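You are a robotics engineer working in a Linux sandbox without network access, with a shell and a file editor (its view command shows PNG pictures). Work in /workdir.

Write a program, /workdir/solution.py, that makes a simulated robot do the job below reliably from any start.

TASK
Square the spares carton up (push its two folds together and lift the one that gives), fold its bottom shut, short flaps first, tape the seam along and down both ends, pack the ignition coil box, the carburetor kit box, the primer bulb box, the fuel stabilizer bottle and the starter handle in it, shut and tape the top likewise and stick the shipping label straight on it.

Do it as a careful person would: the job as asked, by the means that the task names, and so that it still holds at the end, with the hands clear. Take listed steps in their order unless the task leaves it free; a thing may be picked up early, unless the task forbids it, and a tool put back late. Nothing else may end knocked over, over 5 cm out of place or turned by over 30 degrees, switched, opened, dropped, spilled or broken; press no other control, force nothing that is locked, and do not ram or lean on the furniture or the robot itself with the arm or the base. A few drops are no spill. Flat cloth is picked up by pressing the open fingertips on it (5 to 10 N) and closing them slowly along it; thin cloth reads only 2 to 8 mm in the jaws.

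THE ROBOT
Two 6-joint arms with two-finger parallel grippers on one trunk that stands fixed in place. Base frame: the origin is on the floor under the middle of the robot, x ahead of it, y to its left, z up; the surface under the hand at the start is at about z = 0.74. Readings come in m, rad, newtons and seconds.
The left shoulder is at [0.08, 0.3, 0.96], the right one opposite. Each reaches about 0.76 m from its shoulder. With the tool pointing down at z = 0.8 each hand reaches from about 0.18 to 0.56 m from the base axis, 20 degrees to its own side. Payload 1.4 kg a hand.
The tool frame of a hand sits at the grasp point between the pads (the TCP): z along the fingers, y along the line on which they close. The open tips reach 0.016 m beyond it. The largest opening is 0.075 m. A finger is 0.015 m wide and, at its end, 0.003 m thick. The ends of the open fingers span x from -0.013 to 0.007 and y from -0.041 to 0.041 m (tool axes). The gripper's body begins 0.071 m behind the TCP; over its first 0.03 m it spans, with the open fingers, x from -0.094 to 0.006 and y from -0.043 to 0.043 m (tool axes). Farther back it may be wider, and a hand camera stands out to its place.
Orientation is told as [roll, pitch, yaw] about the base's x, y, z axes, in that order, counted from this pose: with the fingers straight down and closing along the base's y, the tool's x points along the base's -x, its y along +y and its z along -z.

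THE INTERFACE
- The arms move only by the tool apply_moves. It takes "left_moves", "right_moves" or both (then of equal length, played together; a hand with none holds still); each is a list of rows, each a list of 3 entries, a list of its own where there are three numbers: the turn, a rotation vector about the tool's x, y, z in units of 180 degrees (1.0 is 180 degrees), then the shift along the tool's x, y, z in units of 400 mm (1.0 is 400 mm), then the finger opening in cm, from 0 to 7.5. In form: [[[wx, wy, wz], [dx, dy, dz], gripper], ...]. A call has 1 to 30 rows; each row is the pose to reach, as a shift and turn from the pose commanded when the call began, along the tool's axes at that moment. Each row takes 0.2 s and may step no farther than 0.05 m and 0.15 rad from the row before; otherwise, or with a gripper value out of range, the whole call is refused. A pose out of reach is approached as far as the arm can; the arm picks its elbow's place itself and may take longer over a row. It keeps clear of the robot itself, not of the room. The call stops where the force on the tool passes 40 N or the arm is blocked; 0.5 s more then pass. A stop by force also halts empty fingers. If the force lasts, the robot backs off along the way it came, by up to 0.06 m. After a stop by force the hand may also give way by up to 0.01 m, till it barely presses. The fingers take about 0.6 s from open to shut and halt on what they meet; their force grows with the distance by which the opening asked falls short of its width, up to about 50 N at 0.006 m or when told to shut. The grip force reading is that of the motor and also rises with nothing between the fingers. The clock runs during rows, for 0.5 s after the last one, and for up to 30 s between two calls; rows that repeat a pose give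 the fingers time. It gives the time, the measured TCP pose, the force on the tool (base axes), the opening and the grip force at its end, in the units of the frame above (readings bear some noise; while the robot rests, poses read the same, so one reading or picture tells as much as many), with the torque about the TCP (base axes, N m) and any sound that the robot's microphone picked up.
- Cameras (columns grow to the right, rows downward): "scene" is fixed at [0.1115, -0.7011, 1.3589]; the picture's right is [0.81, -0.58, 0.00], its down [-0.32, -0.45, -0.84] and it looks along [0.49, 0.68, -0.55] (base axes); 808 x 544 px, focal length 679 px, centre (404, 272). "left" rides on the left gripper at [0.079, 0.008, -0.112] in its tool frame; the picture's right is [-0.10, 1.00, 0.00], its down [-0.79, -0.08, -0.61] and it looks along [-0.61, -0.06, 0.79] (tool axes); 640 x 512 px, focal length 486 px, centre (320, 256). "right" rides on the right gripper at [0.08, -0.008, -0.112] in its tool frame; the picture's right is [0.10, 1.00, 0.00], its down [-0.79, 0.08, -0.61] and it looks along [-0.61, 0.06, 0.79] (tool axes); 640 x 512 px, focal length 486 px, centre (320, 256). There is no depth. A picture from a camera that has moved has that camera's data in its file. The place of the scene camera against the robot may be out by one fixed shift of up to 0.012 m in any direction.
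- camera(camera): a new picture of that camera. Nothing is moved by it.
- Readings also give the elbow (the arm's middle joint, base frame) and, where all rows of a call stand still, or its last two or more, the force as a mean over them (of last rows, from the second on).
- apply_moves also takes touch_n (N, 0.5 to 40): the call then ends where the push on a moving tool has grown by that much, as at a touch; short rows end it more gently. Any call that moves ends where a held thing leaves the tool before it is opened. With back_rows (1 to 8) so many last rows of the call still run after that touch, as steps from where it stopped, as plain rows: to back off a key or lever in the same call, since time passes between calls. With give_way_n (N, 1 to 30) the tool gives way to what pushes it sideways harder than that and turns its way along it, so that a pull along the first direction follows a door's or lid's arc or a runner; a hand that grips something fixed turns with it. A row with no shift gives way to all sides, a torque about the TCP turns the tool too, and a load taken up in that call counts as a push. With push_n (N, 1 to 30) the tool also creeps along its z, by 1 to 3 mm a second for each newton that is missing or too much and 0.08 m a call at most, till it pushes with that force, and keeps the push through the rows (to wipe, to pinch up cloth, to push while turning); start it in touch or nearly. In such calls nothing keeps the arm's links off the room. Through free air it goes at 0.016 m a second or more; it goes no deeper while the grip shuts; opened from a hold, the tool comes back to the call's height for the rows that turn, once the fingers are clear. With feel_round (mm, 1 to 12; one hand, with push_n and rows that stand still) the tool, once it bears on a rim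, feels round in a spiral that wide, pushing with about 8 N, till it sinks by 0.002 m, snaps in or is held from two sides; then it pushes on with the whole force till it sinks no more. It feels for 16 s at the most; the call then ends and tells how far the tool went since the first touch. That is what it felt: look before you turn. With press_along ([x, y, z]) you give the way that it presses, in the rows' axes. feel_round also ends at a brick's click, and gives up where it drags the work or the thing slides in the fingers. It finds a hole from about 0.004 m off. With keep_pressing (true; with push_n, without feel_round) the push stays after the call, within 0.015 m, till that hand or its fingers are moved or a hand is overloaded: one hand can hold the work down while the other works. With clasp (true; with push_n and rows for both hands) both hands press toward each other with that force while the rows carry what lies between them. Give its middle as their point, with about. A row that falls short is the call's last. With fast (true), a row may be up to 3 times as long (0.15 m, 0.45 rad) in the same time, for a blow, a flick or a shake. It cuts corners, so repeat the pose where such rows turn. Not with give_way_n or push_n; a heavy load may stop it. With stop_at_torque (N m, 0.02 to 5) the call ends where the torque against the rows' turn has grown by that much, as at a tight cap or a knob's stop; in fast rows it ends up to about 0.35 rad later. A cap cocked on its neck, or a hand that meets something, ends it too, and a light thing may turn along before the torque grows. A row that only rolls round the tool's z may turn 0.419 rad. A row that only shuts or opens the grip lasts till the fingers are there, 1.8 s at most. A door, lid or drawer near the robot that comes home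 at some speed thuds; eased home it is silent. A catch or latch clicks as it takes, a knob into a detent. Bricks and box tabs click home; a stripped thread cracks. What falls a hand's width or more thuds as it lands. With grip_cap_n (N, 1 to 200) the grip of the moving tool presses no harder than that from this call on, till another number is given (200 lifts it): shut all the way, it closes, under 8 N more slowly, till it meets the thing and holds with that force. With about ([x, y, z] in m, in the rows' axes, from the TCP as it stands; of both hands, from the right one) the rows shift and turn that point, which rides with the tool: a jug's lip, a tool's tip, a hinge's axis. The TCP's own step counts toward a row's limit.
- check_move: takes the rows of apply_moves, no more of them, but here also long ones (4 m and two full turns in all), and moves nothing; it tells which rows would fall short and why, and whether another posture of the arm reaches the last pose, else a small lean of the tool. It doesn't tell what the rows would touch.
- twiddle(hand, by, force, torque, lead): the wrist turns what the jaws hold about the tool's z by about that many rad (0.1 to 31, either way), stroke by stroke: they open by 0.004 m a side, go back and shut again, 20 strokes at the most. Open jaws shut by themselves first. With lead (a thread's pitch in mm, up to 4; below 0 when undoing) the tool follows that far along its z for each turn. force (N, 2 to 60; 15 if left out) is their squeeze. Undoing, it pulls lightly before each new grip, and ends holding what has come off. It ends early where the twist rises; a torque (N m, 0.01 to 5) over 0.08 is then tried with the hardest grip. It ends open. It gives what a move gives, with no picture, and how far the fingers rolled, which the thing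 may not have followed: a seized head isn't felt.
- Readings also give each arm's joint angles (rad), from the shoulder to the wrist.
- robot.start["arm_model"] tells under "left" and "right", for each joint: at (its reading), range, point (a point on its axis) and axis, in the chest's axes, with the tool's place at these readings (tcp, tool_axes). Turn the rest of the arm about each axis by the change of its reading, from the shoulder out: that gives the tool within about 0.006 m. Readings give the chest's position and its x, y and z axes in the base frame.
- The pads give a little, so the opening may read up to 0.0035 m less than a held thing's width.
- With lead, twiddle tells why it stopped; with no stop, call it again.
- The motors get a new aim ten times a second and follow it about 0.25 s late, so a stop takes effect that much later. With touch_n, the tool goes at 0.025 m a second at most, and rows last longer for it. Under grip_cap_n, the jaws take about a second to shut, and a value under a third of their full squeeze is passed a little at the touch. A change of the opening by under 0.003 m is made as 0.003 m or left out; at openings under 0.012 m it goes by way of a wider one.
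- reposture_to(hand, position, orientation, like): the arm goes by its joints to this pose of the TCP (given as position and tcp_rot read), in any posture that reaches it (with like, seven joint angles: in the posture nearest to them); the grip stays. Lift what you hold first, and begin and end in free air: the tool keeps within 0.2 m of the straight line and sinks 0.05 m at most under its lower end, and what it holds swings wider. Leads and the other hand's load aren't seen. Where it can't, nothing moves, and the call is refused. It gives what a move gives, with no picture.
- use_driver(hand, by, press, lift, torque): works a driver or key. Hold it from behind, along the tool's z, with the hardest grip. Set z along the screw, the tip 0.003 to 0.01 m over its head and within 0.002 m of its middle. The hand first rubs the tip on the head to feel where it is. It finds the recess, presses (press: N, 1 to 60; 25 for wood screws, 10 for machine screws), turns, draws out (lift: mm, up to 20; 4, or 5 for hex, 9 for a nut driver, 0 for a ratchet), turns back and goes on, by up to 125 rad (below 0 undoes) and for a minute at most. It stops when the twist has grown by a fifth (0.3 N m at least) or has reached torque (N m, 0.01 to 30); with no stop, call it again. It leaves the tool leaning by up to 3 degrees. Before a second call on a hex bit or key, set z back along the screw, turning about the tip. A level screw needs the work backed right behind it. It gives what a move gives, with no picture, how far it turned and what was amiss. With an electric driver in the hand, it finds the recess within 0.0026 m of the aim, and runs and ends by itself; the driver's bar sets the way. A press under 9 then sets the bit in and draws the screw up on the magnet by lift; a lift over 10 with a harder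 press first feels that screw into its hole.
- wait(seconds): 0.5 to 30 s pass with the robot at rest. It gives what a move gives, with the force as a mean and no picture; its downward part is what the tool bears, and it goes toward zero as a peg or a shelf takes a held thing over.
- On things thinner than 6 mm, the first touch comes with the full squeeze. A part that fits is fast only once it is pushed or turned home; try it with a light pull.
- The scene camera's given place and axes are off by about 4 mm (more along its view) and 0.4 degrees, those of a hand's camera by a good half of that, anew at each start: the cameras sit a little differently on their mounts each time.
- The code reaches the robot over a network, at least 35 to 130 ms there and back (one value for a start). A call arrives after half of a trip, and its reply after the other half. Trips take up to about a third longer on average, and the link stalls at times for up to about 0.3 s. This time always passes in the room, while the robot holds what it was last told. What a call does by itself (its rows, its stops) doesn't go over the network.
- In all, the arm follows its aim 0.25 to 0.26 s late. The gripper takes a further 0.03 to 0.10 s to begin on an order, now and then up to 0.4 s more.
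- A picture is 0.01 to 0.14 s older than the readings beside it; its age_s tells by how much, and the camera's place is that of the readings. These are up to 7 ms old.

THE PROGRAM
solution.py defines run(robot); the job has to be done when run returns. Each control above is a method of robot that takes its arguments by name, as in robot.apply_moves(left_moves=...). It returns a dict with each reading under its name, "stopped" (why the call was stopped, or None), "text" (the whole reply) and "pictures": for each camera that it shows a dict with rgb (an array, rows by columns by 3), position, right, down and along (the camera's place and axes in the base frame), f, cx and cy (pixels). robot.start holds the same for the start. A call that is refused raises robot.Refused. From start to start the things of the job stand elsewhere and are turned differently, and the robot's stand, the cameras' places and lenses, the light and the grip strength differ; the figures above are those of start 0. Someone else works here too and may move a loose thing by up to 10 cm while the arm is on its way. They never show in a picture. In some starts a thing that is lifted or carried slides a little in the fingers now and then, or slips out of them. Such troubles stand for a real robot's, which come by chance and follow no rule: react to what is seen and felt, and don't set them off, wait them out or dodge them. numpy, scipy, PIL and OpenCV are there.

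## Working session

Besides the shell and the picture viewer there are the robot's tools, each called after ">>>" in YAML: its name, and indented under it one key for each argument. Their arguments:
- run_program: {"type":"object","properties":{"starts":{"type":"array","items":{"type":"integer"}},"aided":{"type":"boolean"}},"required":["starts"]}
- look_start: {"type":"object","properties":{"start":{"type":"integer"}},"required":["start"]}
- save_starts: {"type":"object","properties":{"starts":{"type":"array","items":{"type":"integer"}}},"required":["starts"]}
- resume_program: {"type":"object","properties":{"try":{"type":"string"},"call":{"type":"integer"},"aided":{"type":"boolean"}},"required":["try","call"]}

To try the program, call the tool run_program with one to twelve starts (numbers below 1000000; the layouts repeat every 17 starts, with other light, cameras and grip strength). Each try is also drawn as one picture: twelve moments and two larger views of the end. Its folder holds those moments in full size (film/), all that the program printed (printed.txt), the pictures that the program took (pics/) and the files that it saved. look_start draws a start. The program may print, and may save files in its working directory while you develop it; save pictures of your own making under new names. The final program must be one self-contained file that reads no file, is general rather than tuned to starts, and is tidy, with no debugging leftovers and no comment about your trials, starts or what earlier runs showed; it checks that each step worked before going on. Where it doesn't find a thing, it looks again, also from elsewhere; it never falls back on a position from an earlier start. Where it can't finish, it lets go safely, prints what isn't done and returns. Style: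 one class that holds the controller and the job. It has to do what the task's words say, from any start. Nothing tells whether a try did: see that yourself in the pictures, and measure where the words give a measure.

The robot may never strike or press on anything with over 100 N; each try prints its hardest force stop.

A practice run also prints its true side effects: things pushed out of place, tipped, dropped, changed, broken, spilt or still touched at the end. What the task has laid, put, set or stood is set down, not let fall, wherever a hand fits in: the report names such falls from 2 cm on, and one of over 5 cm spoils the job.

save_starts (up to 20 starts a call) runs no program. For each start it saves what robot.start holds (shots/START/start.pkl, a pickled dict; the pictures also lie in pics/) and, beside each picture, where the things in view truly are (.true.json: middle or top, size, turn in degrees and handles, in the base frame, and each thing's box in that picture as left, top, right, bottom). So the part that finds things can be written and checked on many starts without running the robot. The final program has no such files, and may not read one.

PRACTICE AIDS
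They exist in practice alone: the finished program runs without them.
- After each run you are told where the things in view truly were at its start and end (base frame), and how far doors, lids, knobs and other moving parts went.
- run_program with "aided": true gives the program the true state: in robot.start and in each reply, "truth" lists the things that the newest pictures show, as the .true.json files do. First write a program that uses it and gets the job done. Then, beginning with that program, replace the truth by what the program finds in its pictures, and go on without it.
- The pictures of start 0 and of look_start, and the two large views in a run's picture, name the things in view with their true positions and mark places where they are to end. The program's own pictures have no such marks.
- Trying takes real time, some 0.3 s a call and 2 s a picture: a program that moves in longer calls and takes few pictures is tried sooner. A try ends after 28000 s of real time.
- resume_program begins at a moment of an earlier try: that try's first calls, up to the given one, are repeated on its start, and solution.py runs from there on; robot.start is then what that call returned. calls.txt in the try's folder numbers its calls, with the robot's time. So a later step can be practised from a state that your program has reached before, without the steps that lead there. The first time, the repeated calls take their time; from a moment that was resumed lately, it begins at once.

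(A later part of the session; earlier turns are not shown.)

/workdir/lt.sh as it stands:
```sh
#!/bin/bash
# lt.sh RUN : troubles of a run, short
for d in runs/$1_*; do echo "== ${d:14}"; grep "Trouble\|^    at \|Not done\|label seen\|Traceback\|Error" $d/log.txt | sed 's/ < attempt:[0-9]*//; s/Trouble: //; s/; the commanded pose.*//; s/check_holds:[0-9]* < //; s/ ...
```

```bash
cd /workdir && wc -l src/*.py && ./lt.sh 094
```

```text
   213 src/a_geo.py
   220 src/b_things.py
   242 src/c_see.py
   377 src/d_move.py
   288 src/e_look.py
   279 src/f_arrange.py
   104 src/f_square.py
   226 src/g_job.py
   147 src/h_tape.py
   178 src/i_pack.py
    67 src/j_run.py
   114 src/z_dev.py
  2455 total
== 52
the starter handle wasn't gripped as it should be @take < transfer < bring < clear < arrange #84
   label seen [ 0.0045  0.0037 -2.0163] 1.0 110 -12.0
== 54
the tape has a gap, or doesn't hold the flaps down @tape #349
the starter handle wasn't where it had been @approach < take < transfer < pack #696
   label seen [ 0.0046 -0.0024 -2.4772] 0.67 109 -13.0
== 55
the carburetor kit box has slipped out of the left hand @travel < put #484
   label seen [ 0.0075 -0.0023 -1.503 ] 1.0 109 -11.0
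== 57
   label seen [0.0021 0.0029 1.3741] 0.93 113 -50.0
== 59
the starter handle wasn't gripped as it should be @take < transfer < pack #601
   label seen [ 0.0067  0.0044 -2.0041] 0.95 108 -13.0
== 60
stopped in row 7 (left hand): the arm was blocked @move < drag < drag_spare < bring < pack #485
   x2
   label seen [ 0.0042  0.001  -0.9563] 0.9 108 -11.0
== 61
the fuel stabilizer bottle wasn't where it had been @approach < take < transfer < bring < clear #111
the starter handle has slipped out of the left hand @travel < put #637
the starter handle isn't to be seen @see < recover #659
   x6
Not done: packing the starter handle, folding the top's short flaps, folding the top's long flaps, taping the top, labelling the carton, checking the 
== 62
stopped in row 5 (left hand): the force on the tool passed its limit at 40 N (the readings are from after the stop) @move < square < square_up #158
stopped in row 6 (left hand): the force on the tool passed its limit at 40 N (the readings are from after the stop) @move < square < square_up #179
the flaps are out of reach @plan_flaps < sopen_top #448
   x3
the carton has been moved @check_carton < reach < sopen_top #488
the carburetor kit box can't be put into the carton @pack #640
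   x7
Not done: packing the carburetor kit box, packing the fuel stabilizer bottle, packing the ignition coil box, packing the primer bulb box, packing the 
== 63
   label seen [ 0.0043 -0.0052 -0.2267] 0.96 108 -11.0
== 64
the starter handle wasn't gripped as it should be @take < transfer < pack #593
the carton has been moved @check_carton < reach < carry < stand < shut_long #681
   x2
   label seen [-0.0022 -0.001  -1.2669] 0.96 104 -11.0
== 65
stopped in row 7 (left hand): the force on the tool passed its limit at 40 N (the readings are from after the stop) @move < square < square_up #144
the tape gun has slipped out of the right hand @move < nudge #320
the tape gun has slipped out of the right hand @travel < put #390
the tape gun isn't to be seen @see < recover #412
   x5
Not done: taping the bottom, standing the carton upright, packing the carburetor kit box, packing the fuel stabilizer bottle, packing the ignition coi
== 83
the primer bulb box wasn't where it had been @approach < take < transfer < bring < clear #160
the primer bulb box wasn't where it had been @approach < take < transfer < pack #688
   label seen [ 0.0058 -0.0057 -3.1712] 0.91 109 -63.0
```

```bash
cd /workdir && cat src/e_look.py
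```

```text
    # ------------------------------------------------------------ seeing

    def photo(self, source, held=True):
        """Takes a picture; the arms are left out of it, and so is what they hold unless held is False."""
        shot = self.robot.camera(camera=source)["pictures"][source]
        picture = SimpleNamespace(source=source, focal=shot["f"], centre=vec(shot["cx"], shot["cy"]), told=camera_pose(shot))
        if source in HANDS:
            arm, (eye, axes) = self.arm[source], picture.told
            R = axes @ arm.mount[1].T
            q = inverse(arm, eye - R @ arm.mount[0], R)[0]
            picture.q = q[0] + FLEX * (own_weight(arm, q) + self.load_torques(source, q, self.hand[source].push))[0]
        self.place_cameras([picture])
        cover = []
        for h, hand in self.hand.items():
            carried = np.r_[hand_balls(SIDE[h], 100 * self.reading[h + "_width"]), hand.held[:None if held else 0]]
            centres, radii = arm_balls(self.arm[h], self.posture(h), carried)
            cover += list(centres[0][:, None] + (radii + (0.006 if h == source else 0.015))[:, None, None] * unit(CUBE))
        hidden = shadow(picture, cover)
        hidden[410:] |= source in HANDS
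        picture.image = develop(shot["rgb"], hidden)
        if self.tints:
            balance(picture, self.tints[source])
        self.keep(picture, shot, cover)  #D
        return picture

    def photos(self, **options):
        return [self.photo(source, **options) for source in ("scene", *HANDS)]

    def place_cameras(self, pictures):
        """Gives pictures the places from which they were truly taken."""
        for picture in pictures:
            if picture.source == "scene":
                picture.eye, picture.axes = picture.told[0] + self.scene_error[:3], picture.told[1] @ turn(self.scene_error[3:])
        for h, arm in self.arm.items():
            own = [picture for picture in pictures if picture.source == h]
            if own:
                p, R, _, _ = forward(arm, np.array([picture.q for picture in own]) + arm.error[:6])
                eyes = p + arm.error[6:9] + R @ (arm.mount[0] + arm.error[9:12])
                for picture, eye, axes in zip(own, eyes, R @ arm.mount[1] @ turn(arm.error[12:])):
                    picture.eye, picture.axes = eye, axes

    def view(self, h, target, distance, unlike=(), facing=ZERO, held=True, above=11):
        """Takes a hand, with its fingers shut, to look at a spot, and gives its picture in a list (empty if it can't).

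        The arm's posture is as little like those of the pictures given as can be, or else near the present one.
        Where the spot is on a face, facing is its normal. It shows so many degrees above the picture's middle."""
        arm, hand, boxes = self.arm[h], self.hand[h], self.obstacles()
        backs = np.array([level(bearing) * cos(angle) + UP * sin(angle) for bearing in range(0, 360, 15) for angle in range(30, 79, 12)])
        R = np.array([frame(-back, np.cross(back, UP)) for back in backs])[:, None] @ about(UP, np.arange(0, 360, 20))
        R = R.reshape(-1, 3, 3) @ (arm.mount[1] @ about(X, above)).T
        eyes = np.repeat(target + distance * backs, 18, 0)
        p = eyes - R @ arm.mount[0]
        q, others = self.solve(h, p, R)[0], [picture.q for picture in unlike if picture.source == h]
        costs = -0.5 * np.min([norm((q - other) * vec(1.5, 1, 1, 1, 1, 0.6)) for other in others], 0) if others else 0
        costs = costs + 0.08 * np.abs(q - hand.q).sum(1) + 2 * np.maximum(0.1 - SIDE[h] * (p - target)[:, 1], 0)
        costs = costs + 2 * blocked(eyes, eyes + 0.6 * (target - eyes), self.obstacles("unknown"), 1) - 2 * np.repeat(backs @ facing, 18)
        for _ in range(3):
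            k, worth = self.best(h, [(p, R, boxes, (), self.balls(OTHER[h]))], costs, 0)
            if k is None:
                break
            if self.route(h, q[k], 0) is not None:
                self.travel(h, p[k], R[k], 0)
                return [self.photo(h, held)]
            costs = costs + 9 * (norm(q - q[k]) < 0.6)
        print("   no view", h, target)  #D
        return []

    def match(self, name, thing, pictures, reaches=FAR, spread=(*POSE_SPREAD, 1e-5)):
        """The thing as it best fits the pictures near where it is thought to be, and how well it fits, from 0 to 1.

        The spread tells how far off its x, y, turn and height may be. The gun's handle and roll must both fit,
        since either alone looks the same when it is turned."""
        def changed(values):
            new = shifted(thing, values)
            if name != "carton":
                return altered(new, origin=new.origin + values[3] * UP)
            return altered(standing(new, skew=new.skew + values[3]), flaps=new.flaps + values[4:].reshape(2, 4))

        if name == "carton":
            loose = [1e-3 if end in thing.taped else 12 if (2 * end - 1) * thing.axes[2, 2] > 0.5 else 1 for end in (BOTTOM, TOP)]
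            spread = (*POSE_SPREAD, 1 if thing.taped else 8, *np.repeat(loose, 4))
        spread, others = np.array(spread), self.obstacles(name, "unknown")
        values, share, seen = fit(lambda trial: parts_of(name, changed(trial)), 0 * spread, spread, pictures, reaches, others)
        for part in parts_of(name, changed(values)) * (name == "tape gun"):
            _, own, points = fit(lambda _: [part], (), (), pictures, (), others)
            share = min(share, 0.25 + own * min(1, points / 20))
        return altered(changed(values), seen=seen), share * min(1, seen / 30)

    def seek(self, name, thing, pictures, reach):
        """The likeliest poses of a thing within reach of where it was."""
        face = thing.axes @ SHAPES[name][0][1] if name == "leaflet" else np.eye(3)
        bearings = np.arange(-60, 61, 10) if name == "carton" and reach < 0.5 else np.arange(0, 360, 10)
        changes = search(parts_of(name, thing), thing.origin, face, pictures, self.obstacles(name, "unknown")[1:], reach, bearings, self.random)
        return [shifted(thing, change) for change in changes]

    def find(self, name, guesses, pictures, reach=0.2):
        """The best match to one of the guesses, or, where none is good, to what lies within reach of them."""
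        def better(old, new):
            """A match that is tried later has to be clearly better, and for the carton not just by showing less of it."""
            old_worth, new_worth = ((2 * share - 1) * thing.seen for thing, share in (old, new))
            return new if new[1] > old[1] + 0.02 and (name != "carton" or new_worth > old_worth) else old

        def likeliest():
            return reduce(better, found)

        found = [self.match(name, guess, pictures) for guess in guesses if reach < 0.5]
        for guess in guesses:
            if not found or likeliest()[1] < (0.6 if name == "carton" else 0.7):
                found += [self.match(name, pose, pictures, (0.08, 0.05) * (name == "leaflet") + FAR)
                          for pose in self.seek(name, guess, pictures, reach)]
        found += [self.match(name, twin, pictures) for twin in twins(name, likeliest()[0])]
        self.judge(name, found)  #D
        return likeliest()

    def calibrate(self, pictures, reaches):
        """Fits the errors of the arms and cameras to the pictures of the things that are known; tells how well they fit."""
        things = {name: thing for name, thing in self.things.items() if name in LOOKS} | {"carton": self.carton}

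        def build(values):
            self.arm["left"].error, self.arm["right"].error, self.scene_error = np.split(values[:36], [15, 30])
            self.place_cameras(pictures)
            return [part for (name, thing), change in zip(things.items(), values[36:].reshape(-1, 3))
                    for part in parts_of(name, shifted(thing, change))]

        now = np.r_[self.arm["left"].error, self.arm["right"].error, self.scene_error, np.zeros(3 * len(things))]
        spread = np.r_[ARM_SPREAD, ARM_SPREAD, SCENE_SPREAD, np.tile(POSE_SPREAD, len(things))]
        values, share, _ = fit(build, now, spread, pictures, reaches, FURNITURE)
        self.things.update({name: shifted(thing, change) for (name, thing), change in zip(things.items(), values[36:].reshape(-1, 3))})
        self.carton = self.things.pop("carton")
        for h in HANDS:
            self.hand[h].q = self.posture(h)
        print("   calibrated", len(pictures), round(share, 2))  #D
        return share

    def slot_depth(self, carton, pictures):
        """How much darker the flat carton is where the slots between the flaps of its upper layer should be."""
        middle, along, _, half = walls(carton)
        spots = middle[3] - along[3] * half[3] + np.outer(np.r_[0.056:0.115:0.006, -0.056:-0.115:-0.006], carton.axes[:, 2])
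        spots = spots[:, None] + np.outer(np.linspace(-0.012, 0.012, 17), along[0])
        values = np.concatenate([sample(picture.image, project(picture, spots)[0]) for picture in pictures])
        light = values[values[..., 3].min(1) == 255, :, 2]
        return np.sum(np.median(light, 1) - light.min(1))

    def learn_tints(self, pictures):
        """Takes each camera's tint from the table round the flat carton."""
        spots = (self.carton.origin + self.random.uniform(-0.27, 0.27, (3000, 3))) * vec(1, 1, 0) + TABLE * UP
        spots = spots[np.abs(box_distance(spots, panels(self.carton)).min(1) - 0.04) < 0.025]
        self.tints = {source: table_tint([picture for picture in pictures if picture.source == source], spots)
                      for source in ("scene", *HANDS)}
        for picture in pictures:
            balance(picture, self.tints[picture.source])

    def find_flat_carton(self, pictures):
        """Finds the flat carton and, from it, roughly the errors of the arms and cameras; adds to the pictures."""
        self.carton = self.seek("carton", flat_carton(0.3, 0, 0), pictures, 0.7)[0]
        for h in HANDS:
            for _ in range(3):
                pictures += self.view(h, self.carton.origin, 0.48, pictures)
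            self.park(h)
        self.calibrate(pictures, (0.05, 0.04) + FAR)
        self.carton = max((shifted(self.carton, (0, 0, a)) for a in (0, 180)), key=lambda c: self.slot_depth(c, pictures))
        if self.calibrate(pictures, FAR) < 0.65:
            raise RuntimeError("the flat carton wasn't seen well")
        self.learn_tints(pictures)

    def find_table(self, pictures):
        """Fits the table's top, from the leaflet that stands near its back edge."""
        leaflet = self.things["leaflet"]
        guess = altered(leaflet, origin=leaflet.origin - 0.195 * leaflet.axes[:, 1])

        def top(change):
            return [(shifted(guess, change).origin, shifted(guess, change).axes, vec(0.6, 0.345, 0.0005))]

        change, share, seen = fit(lambda trial: [(top(trial), "bare")], ZERO, vec(0.04, 0.04, 8), pictures,
                           (0.12, 0.08, 0.05, 0.03, 0.02), self.obstacles()[1:])
        print("   table", change, round(share, 2), seen)  #D
        self.table = top(change)[0]

    def survey(self):
        """Finds all things, and from them the errors of the arms and cameras. The hands stay high till all is known."""
        self.things, self.carton, self.tints = {"unknown": make_thing(ZERO, np.eye(3))}, None, {}
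        for h in HANDS:
            self.park(h)
        pictures = [self.photo("scene")]
        for bearings, reaches in (((25, -10, -45), (0.3, 0.55)), ((60, 100, 135), (0.3, 0.5)), ((80, 45, 5, -30), (0.42, 0.65))):
            for h in HANDS:
                for bearing, reach in product(bearings, reaches):
                    pictures += self.view(h, COLUMN * vec(1, SIDE[h], 1) + reach * level(SIDE[h] * bearing) + TABLE * UP, 0.52)
                self.park(h)
            if self.carton is None:
                self.find_flat_carton(pictures)
            for least in (0.5, 0.38):
                for name in [name for name in ON_TABLE if name not in self.things]:
                    thing, share = self.find(name, [make_thing(vec(0.3, 0, TABLE), np.eye(3))], pictures, 0.7)
                    if share > least:
                        self.things[name] = thing
                self.calibrate(pictures, FAR)
            missing = [name for name in ON_TABLE if name not in self.things]
            if not missing:
                break
        else:
            raise RuntimeError("not found: " + ", ".join(missing))
        del self.things["unknown"]
        self.find_table(pictures)
        for h, names in (("left", list(SPARES)[:3]), ("right", ("tape gun", "label feeder"))):
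            for distance in (0.26, 0.33, 0.26, 0.33):
                pictures += self.view(h, self.carton.origin, distance, pictures)
            for name in names:
                pictures += self.view(h, self.things[name].origin, 0.26, pictures)
            self.park(h)
        self.calibrate(pictures, NEAR)
        if self.match("carton", self.carton, pictures, ())[1] < 0.7:
            raise RuntimeError("the carton has moved while it was being looked at")

    def see_carton(self):
        """Looks where the carton is and in which of the states that it may be in, and at what lies round it; gives the pictures."""
        pictures = []
        for tips in ((), (), (90, 180, 270)):
            for h in HANDS:
                if not self.hand[h].load:
                    pictures += self.view(h, self.carton.origin, 0.44, pictures)
            pictures.append(self.photo("scene"))
            tipped = [standing(self.carton, axes=self.carton.axes @ about(X, tip)) for tip in tips if self.carton.skew > 75]
            carton, share = self.find("carton", [self.carton, *self.maybe, *tipped], pictures)
            if share > 0.55:
                self.carton, self.maybe = carton, []
                break
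        else:
            raise RuntimeError("the carton isn't seen as it should be")
        for name, thing in self.things.items():
            there, share = self.match(name, thing, pictures, ())
            if there.seen > 25 and share < 0.25 and not self.packed(name):
                there, share = self.find(name, [thing], pictures)
                self.things[name] = there if share > 0.7 and norm(there.origin - thing.origin) < 0.13 else thing
        return pictures

    def check_carton(self):
        """Makes sure, just before it is touched, that the carton is still where it was."""
        pictures = self.photos()
        if any(self.match("carton", self.carton, pictures, reaches)[1] < least for reaches, least in (((), 0.3), (NEAR, 0.4))):
            carton, share = self.find("carton", [self.carton], pictures)
            if share > 0.5 and np.ptp([walls(carton)[0], walls(self.carton)[0]], axis=0).max() > 0.012:
                self.carton = carton
                raise RuntimeError("the carton has been moved")

    def see(self, name, h):
        """Looks where a thing is on the table and on which of its sides it lies, from as many places as it takes."""
        old, pictures = self.things[name], []
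        ways = [old.axes] + [about(axis, angle) for axis, angle in ((X, 0), (X, -90), (Y, -90))] * (name in SPARES)
        guesses = [lying(name, old.origin, axes) for axes in ways]
        for distance, count, reach, least in ((0.3, 1, 0.2, 0.7), (0.42, 4, 0.2, 0.85), (0.3, 4, 0.2, 0.45), (0.5, 4, 0.7, 0.5)):
            target = old.origin if distance > 0.3 or not pictures or share < 0.35 else thing.origin
            pictures += self.view(h, vec(*target[:2], TABLE), distance, pictures) + [self.photo("scene")]
            thing, share = self.find(name, guesses[:count], pictures, reach)
            if share > least - 0.02 * self.failures and self.on_table(thing.origin) > -0.02:
                self.things[name] = thing
                return thing
        raise RuntimeError(f"the {name} isn't to be seen")

    def approach(self, h, name, grasp, grip):
        """Takes a hand to a pose that is given in a thing's axes, and makes sure from there where the thing lies."""
        old = self.things[name]
        self.travel(h, *gripping(old, grasp), grip)
        pictures = [self.photo(h)]
        (thing, share), *others = [self.match(name, pose, pictures, spread=(0.008, 0.008, 8, 0.006)) for pose in [old] + twins(name, old)]
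        print("   approach", name[:7], self.off(name, old), "->", self.off(name, thing), "dz %.0f" % (1e3 * (thing.origin[2] - TABLE)), round(share, 2), thing.seen, [round(o[1], 2) for o in others])  #D
        if share > max([0.6] + [other - 0.15 for _, other in others]) and apart(thing, old) < 0.015:
            self.things[name] = thing
            return
        self.doubts[name] += 1
        if apart(self.see(name, h), old) > 0.015:
            raise RuntimeError(f"the {name} wasn't where it had been")
        self.travel(h, *gripping(self.things[name], grasp), grip)

    def see_held(self, h):
        """Looks how far a spare sits off its planned place between the fingers."""
        name, (place, axes) = self.hand[h].load, self.hand[h].grasp

        def grasp(change):
            return place + axes @ vec(change[0], 0, change[1]), axes @ about(Y, change[2])

        if name in SPARES:
            change, share, _ = fit(lambda trial: parts_of(name, self.held_thing(h, grasp(trial))), ZERO, vec(0.008, 0.005, 6),
                                   [self.photo(h, held=False)], NEAR, FURNITURE)
            print("   held", name[:7], f"#{self.n}", change, round(share, 2))  #D
            if share > 0.8:
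                self.hold(h, name, grasp(0.7 * change[0] * X))
```

```bash
cd /workdir && cat src/g_job.py src/j_run.py
```

```text
    # ------------------------------------------------------------ the carton

    def plan_carry(self, start, goal):
        """How both hands clasp the carton by two walls and take it to the goal: their ways and the plan's worth.

        A carton that is tipped is clasped a little above its weight's middle, so that it hangs as it is to stand."""
        spin = rotvec_of(goal.axes @ start.axes.T)
        count = 2 + int(np.degrees(norm(spin)) / 8)
        cartons = [standing(start, origin=start.origin + (goal.origin - start.origin) * f, axes=turn(spin * f) @ start.axes)
                   for f in np.linspace(0, 1, count)]
        cartons = [start] + [altered(c, origin=c.origin + 0.014 * UP) for c in cartons] + [goal]
        around, lean, flip, roll = np.array(list(product(range(0, 360, 6), (52, 58, 64, 70), (0, 180), (0, 18, -18)))).T
        turns, boxes = about(X, around) @ about(Y, -lean) @ about(Y, -90) @ about(UP, 90 + flip + roll), self.obstacles("carton")
        costs = abs(lean - 62) / 60 + abs(roll) / 50
        pivot = (0.012 * goal.axes[2] + 0.011 * UP * len(start.taped)) * (start.axes[2] @ goal.axes[2] < 0.5)

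        def poses(normal, carton, gap, rows=slice(None)):
            R = carton.axes @ frame(UP, normal) @ turns[rows]
            spot = pivot + normal * (np.abs(normal) @ vec(LENGTH, WIDTH, 0) / 2 + CARD + gap)
            return touching(carton.origin + carton.axes @ spot, carton.axes @ normal, R), R

        def stages_of(option, h):
            some = [(start, 0.025), (goal, 0.025)] + [(c, 0) for c in [start, goal] + cartons[1:-1:3] + cartons[-2:-1]]
            return [(*poses(option[h], c, gap), boxes, panels(c)) for c, gap in some], costs + 0.3 * abs(option[h][1])

        normals = [n for n in (X, -X, Y, -Y) if max(abs(c.axes[2] @ n) for c in (start, goal)) < 0.3
                   and (start.axes + goal.axes)[1] @ n > 0.3]
        found, worth = self.share([{h: SIDE[h] * normal for h in HANDS} for normal in normals], stages_of)
        if found is None:
            return SimpleNamespace(worth=worth, goal=goal)
        normal, picks = found[0]["left"], found[1]
        steps = [(start, 0.025, 0), (start, 0, 0)] + [(c, 0, 7 if normal[0] else 5.5) for c in cartons] + [(goal, 0, 0), (goal, 0.025, 0)]
        ways = {h: [(*poses(normal * SIDE[h], c, gap, k), 0, -squeeze * SIDE[h] * c.axes @ normal) for c, gap, squeeze in steps]
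                for h, k in picks.items()}
        return SimpleNamespace(worth=worth, goal=goal, ways=ways)

    def carry(self, plan):
        """Carries the carton and looks how it stands. Upside down it has the same outline as upright, but the tape shows."""
        print("   carry", plan.goal.origin[:2], round(heading(plan.goal.axes[:, 0])), plan.goal.axes[:, 2].round(), round(plan.worth, 2))  #D
        self.reach(plan.ways)
        self.maybe = [plan.goal]
        for rows, speed, hold in ((slice(1, 3), 0.05, 1), (slice(3, -3), 0.1, 0), (slice(-3, None), 0.05, 0)):
            self.move({h: way[rows] for h, way in plan.ways.items()}, speed=speed, hold=hold)
        self.carton, self.maybe = plan.goal, [self.carton]
        pictures = self.see_carton()
        if self.sealed == {BOTTOM} and self.carton.axes[2, 2] < -0.5 and np.mean(self.tape_shows(pictures) + [True]) < 0.3:
            self.carton = standing(self.carton, axes=self.carton.axes @ about(X, 180))
            self.see_carton()

    @staticmethod
    def good_enough(plans, worth=0.35):
        """The first plan that is at ease, else the best."""
        seen = []
        for plan in plans:
            seen.append(plan)
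            if plan.worth > worth:
                break
        return max(seen, key=lambda plan: plan.worth)

    def stand(self, end, place):
        """Stands the carton at a work place with this end up: tips it as often as it takes, and turns it.

        Where it hasn't followed a turn, the next turn is wider."""
        def at(origin, bearing, tip=0):
            return standing(carton, origin=origin, axes=about(UP, wrap(bearing - now, 180)) @ carton.axes @ about(X, tip))

        lag = 0
        for _ in range(8):
            carton, bearing = self.carton, heading(place.axes[:, 0])
            rise, now = (2 * end - 1) * carton.axes[2, 2], heading(carton.axes[:, 0])
            if rise > 0.9 and abs(wrap(bearing - now, 180)) < 8 and norm((carton.origin - place.origin)[:2]) < 0.02:
                return
            tips = [tip for tip in (90, -90) if (2 * end - 1) * (carton.axes @ about(X, tip))[2, 2] > rise + 0.5]
            if tips:
                spots = [self.across.origin + vec(x, y, 0) for y, x in product((0, 0.035, -0.035), (0, -0.025, 0.025))]
                tips.sort(key=lambda tip: (at(spots[0], 90, tip).axes @ at(spots[0], 90).axes.T)[2, 0])
                tipped = self.good_enough(altered(self.plan_carry(at(spot, 90), at(spot, 90, tip)), spot=spot)
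                                          for spot, tip in product(spots, tips))
                there = abs(wrap(now - 90, 180)) < 5 and norm((carton.origin - tipped.spot)[:2]) < 0.012
                goals = [tipped.goal] + [at(tipped.spot, 90)] * (not there)
            else:
                goals = [at(place.origin, bearing + lag)] + [at(place.origin, now + wrap(bearing - now, 180) / 2)] * bool(
                    abs(wrap(bearing - now, 180)) > 20)
            plan = self.good_enough(self.plan_carry(carton, goal) for goal in goals)
            if plan.worth == -np.inf:
                raise RuntimeError("the carton can't be clasped")
            self.carry(plan)
            lag = np.clip(wrap(heading(plan.goal.axes[:, 0]) - heading(self.carton.axes[:, 0]), 180), -15, 15) * (abs(
                wrap(heading(self.carton.axes[:, 0]) - now, 180)) < 8)
        raise RuntimeError("the carton didn't come to stand as it should")

    # ------------------------------------------------------------ the flaps

    def plan_flap(self, h, carton, end, wall, stages, radius, side, aside, fence):
        """How a hand bears on a flap, from outside (side 1) or from inside (-1).

        A stage gives the flap's angle (None: at rest), the tips' gap from it and their distance from the hinge."""
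        turns, follow = np.concatenate([self.turns] * 2), np.repeat([0.0, 0.3], len(self.turns))
        rest, boxes = carton.flaps[end, wall], self.obstacles("carton") + fence
        head_on = np.abs(turns[:, :, 2] @ walls(carton)[2][wall])

        def poses(rows, angle, gap=0.0, out=radius):
            angle = rest if angle is None else angle
            inner = max(angle, 0) if side > 0 else angle
            hinge, edge, face = flap_frame(carton, end, wall, inner)
            R = turn(np.outer(follow[rows], np.radians(inner) * np.cross(face, edge))) @ turns[rows]
            point = hinge + FLAP * flap_frame(carton, end, wall, angle)[1] - (FLAP - out) * edge
            return touching(point + side * (CARD / 2 + gap) * face + aside * walls(carton)[1][wall % 2], side * face, R), R, side * face

        def at(angle, gap=0.0, out=radius, force=0.0):
            p, R, face = poses(slice(k, k + 1), angle, gap, out)
            return p[0], R[0], 0, -face * force

        k, worth = self.best(h, [(*poses(slice(None), *stage)[:2], boxes,
                                  panels(bent(carton, end, [wall], rest if stage[0] is None else stage[0]))) for stage in stages],
                             0.2 * (1 + side * turns[:, :, 2] @ flap_frame(carton, end, wall, side * 60)[2])
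                             + 8 * np.maximum(head_on - 0.45, 0) * (rest < 25))
        return SimpleNamespace(hand=h, end=end, wall=wall, side=side, radius=radius, at=at, worth=worth, fresh=abs(rest) < 15, angle=rest,
                               force=CREASE[wall % 2] / radius)

    def plan_flaps(self, end, flaps, stages, radii, side=1, asides=(0,)):
        """Each hand's work on the flap of its side. The arms keep to their sides of the carton's middle."""
        middle, along, inward, _ = walls(self.carton)
        near, far = sorted(flaps, key=lambda i: -middle[i][1])
        fence = [(self.carton.origin, frame(UP, inward[near]), vec(0.001, 0.4 if flaps == SHORT else 0.15, 0.6))]
        works = [max((self.plan_flap(h, self.carton, end, wall, stages, radius, side, aside, fence) for aside in asides),
                     key=lambda work: work.worth) for h, wall, radius in zip(HANDS, (near, far), radii)]
        print("   plans", [round(float(work.worth), 2) for work in works])  #D
        if min(work.worth for work in works) == -np.inf:
            raise RuntimeError("the flaps are out of reach")
        return works

    def sweep(self, works, goal):
        """Pushes flaps on step by step, each time with the force that the last step took; tells whether they got there."""
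        for step in range(16):
            ways, gains = {}, []
            for work in works:
                angles = work.angle + work.side * np.arange(-20, 50, 1.5)
                misses = np.array([p + R @ TIP for p, R, *_ in map(work.at, angles)]) - self.point(work.hand)
                now, miss = angles[np.argmin(norm(misses))], misses[np.argmin(norm(misses))]
                felt = self.felt(work.hand) @ work.at(now, force=1)[3]
                slid = miss @ unit(work.at(now, out=FLAP)[0] - work.at(now)[0])
                print("   sweep", work.hand, round(now), "off %.3f" % norm(miss), "f %.1f" % felt, self.felt(work.hand).round(1), "slid %.3f" % slid)  #D
                left, young = work.side * (goal - now), work.fresh and work.side * now < 40
                if work.fresh and (step == 3 and felt < 0.35 * work.force or norm(miss) > 0.016):
                    return False
                if left > 3:
                    force = np.clip(felt + 0.2 * work.force * young, 0.5 * work.force, 1.5 * work.force)
                    lead, out = min(14 if young else 22, left + 3), work.radius + np.clip(slid, -0.008, 0.008) * work.fresh
                    ways[work.hand] = [work.at(now + work.side * lead * f / 3, 0, out, force) for f in (1, 2, 3)]
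                    gains.append(work.side * (now - work.angle))
                work.angle = now
            if not ways or step > 1 and max(gains) < 2.5:
                break
            self.move(ways, speed=0.07, strict=False)
        return all(work.side * (goal - work.angle) < 12 for work in works)

    def let_spring(self, works, seconds):
        """Holds the flaps till their creases have set, lets them spring back and looks which of them have been bent."""
        self.trace("bent")  #D
        self.wait(seconds)
        self.move({work.hand: [work.at(work.angle * f) for f in np.linspace(0.95, 0.5, 5)] + [work.at(0.45 * work.angle, 0.015)]
                   for work in works}, speed=0.06)
        states = [self.carton]
        for work in works:
            states = [bent(state, work.end, [work.wall], 0.58 * work.angle) for state in states] + states
        self.carton, *self.maybe = states
        self.see_carton()

    def splay(self, end, flaps, angle):
        """Bends two opposite flaps out."""
        stages = [(None, 0.012), (None, 0.012, FLAP + 0.02), (-18,), (angle / 2,), (angle,)]
        works = self.plan_flaps(end, flaps, stages, (0.056, 0.056), -1, (0, 0.02, -0.02))
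        self.reach({work.hand: [work.at(*stages[1])] for work in works})
        self.move({work.hand: [work.at(*stages[0]), work.at(None)] for work in works}, speed=0.06)
        self.settle(*HANDS, within=0.003)
        self.sweep(works, angle)
        self.let_spring(works, 4)

    def fold(self, end, flaps):
        """Bends two opposite flaps in at once, so that each hand takes up the other's push; tells whether both came.

        Where one has been bent already, its hand pins the carton down by it while the other is bent."""
        radii = (0.058, 0.055) if flaps == LONG else (0.055, 0.055)
        works = self.plan_flaps(end, flaps, [(90,), (45,), (0,), (None, 0.004), (None, 0.02)], radii)
        self.reach({work.hand: [work.at(None, 0.02)] for work in works})
        self.move({work.hand: [work.at(None)] for work in works}, speed=0.05)
        self.settle(*HANDS, within=0.003)
        behind, ahead = sorted(works, key=lambda work: work.angle)
        if ahead.angle > max(behind.angle, 0) + 25:
            self.sweep([ahead], 90)
            self.nudge(ahead.hand, push=5 * walls(self.carton)[2][ahead.wall] - 15 * UP)
            done = self.sweep([behind], 90)
        else:
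            done = self.sweep(works, 90)
        self.let_spring(works, 4 if flaps == LONG and done else 0.5)
        return done and self.carton.flaps[end, flaps].min() > 25

    def crease(self, end):
        """Bends both short flaps on into the carton, so far that they spring back only till they lie level."""
        angle = 152 if end == BOTTOM else 145
        works = self.plan_flaps(end, SHORT, [(angle,), (90,), (None,), (None, 0.02)], (0.05, 0.05), asides=(0, 0.02, -0.02))
        self.reach({work.hand: [work.at(None, 0.02)] for work in works})
        self.move({work.hand: [work.at(None)] for work in works}, speed=0.06)
        done = self.sweep(works, 90) and self.sweep(works, angle)
        self.let_spring(works, 10)
        return done

    def shut_short(self, end):
        """Folds the short flaps in; where they stay up, the long ones are bent out of their way."""
        self.stand(end, self.across)
        if self.carton.flaps[end, SHORT].min() < 30 and not self.fold(end, SHORT):
            if self.carton.flaps[end, SHORT].max() < 25:
                self.stand(end, self.slanted)
                self.splay(end, LONG, -35)
            raise RuntimeError("the short flaps didn't go down")
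        if not self.crease(end):
            raise RuntimeError("the short flaps didn't go down far enough")

    def shut_long(self, end):
        self.stand(end, self.slanted)
        if not self.fold(end, LONG):
            if self.failures and self.carton.flaps[end, LONG].max() < 15:
                self.shut_short(end)
            raise RuntimeError("the long flaps didn't go down")

    # ------------------------------------------------------------ the whole job

    def open_top(self):
        self.stand(TOP, self.across)
        self.splay(TOP, SHORT, -80)

    def let_go(self):
        """Takes the hands off what they touch, and sets down what they hold where it came from."""
        self.move({h: [(*self.pose(h), None, ZERO)] for h in HANDS}, speed=0.05, strict=False)
        for h in HANDS:
            self.back_off(h)
        for h, hand in self.hand.items():
            if hand.load in WARES:
                self.put(h, self.homes[hand.load])

    def recover(self):
        """Lets go, and looks at the carton and for what has fallen. What fell over the carton and isn't beside it lies in it."""
        self.let_go()
        if self.across:
            self.see_carton()
        if self.astray:
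            name, h = self.astray
            try:
                self.see(name, h)
            except RuntimeError:
                if name not in SPARES or not self.packed(name):
                    raise
            if name in SPARES:
                self.homes.pop(name, None)
            self.astray = None

    def attempt(self, step, *args):
        """Does a step; after a failure it lets go, looks and tries again. Tells whether the step was done."""
        for self.failures in range(7):
            try:
                if self.failures:
                    self.recover()
                step(*args)
                return True
            except (RuntimeError, self.robot.Refused) as trouble:
                print("Trouble:", trouble)
                self.note()  #D
        return False

    def begin(self):
        self.survey()
        self.choose_places()

    def steps(self):
        def shut(end, name):
            return [(f"folding the {name}'s short flaps", self.shut_short, end),
                    (f"folding the {name}'s long flaps", self.shut_long, end), (f"taping the {name}", self.tape, end)]

        return [("finding the things", self.begin), ("squaring the carton up", self.square_up), *shut(BOTTOM, "bottom"),
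                ("standing the carton upright", self.open_top), *[(f"packing the {name}", self.pack, name) for name in SPARES],
                *shut(TOP, "top"), ("labelling the carton", self.label), ("checking the label", self.check_label)]

    def work(self, steps):
        while steps and self.attempt(*steps[0][1:]):
            self.mark(steps[0][0])  #D
            steps = steps[1:]
        if steps:
            self.attempt(self.let_go)
            print("Not done:", ", ".join(step[0] for step in steps))
        for h in HANDS:
            self.attempt(self.park, h)
```

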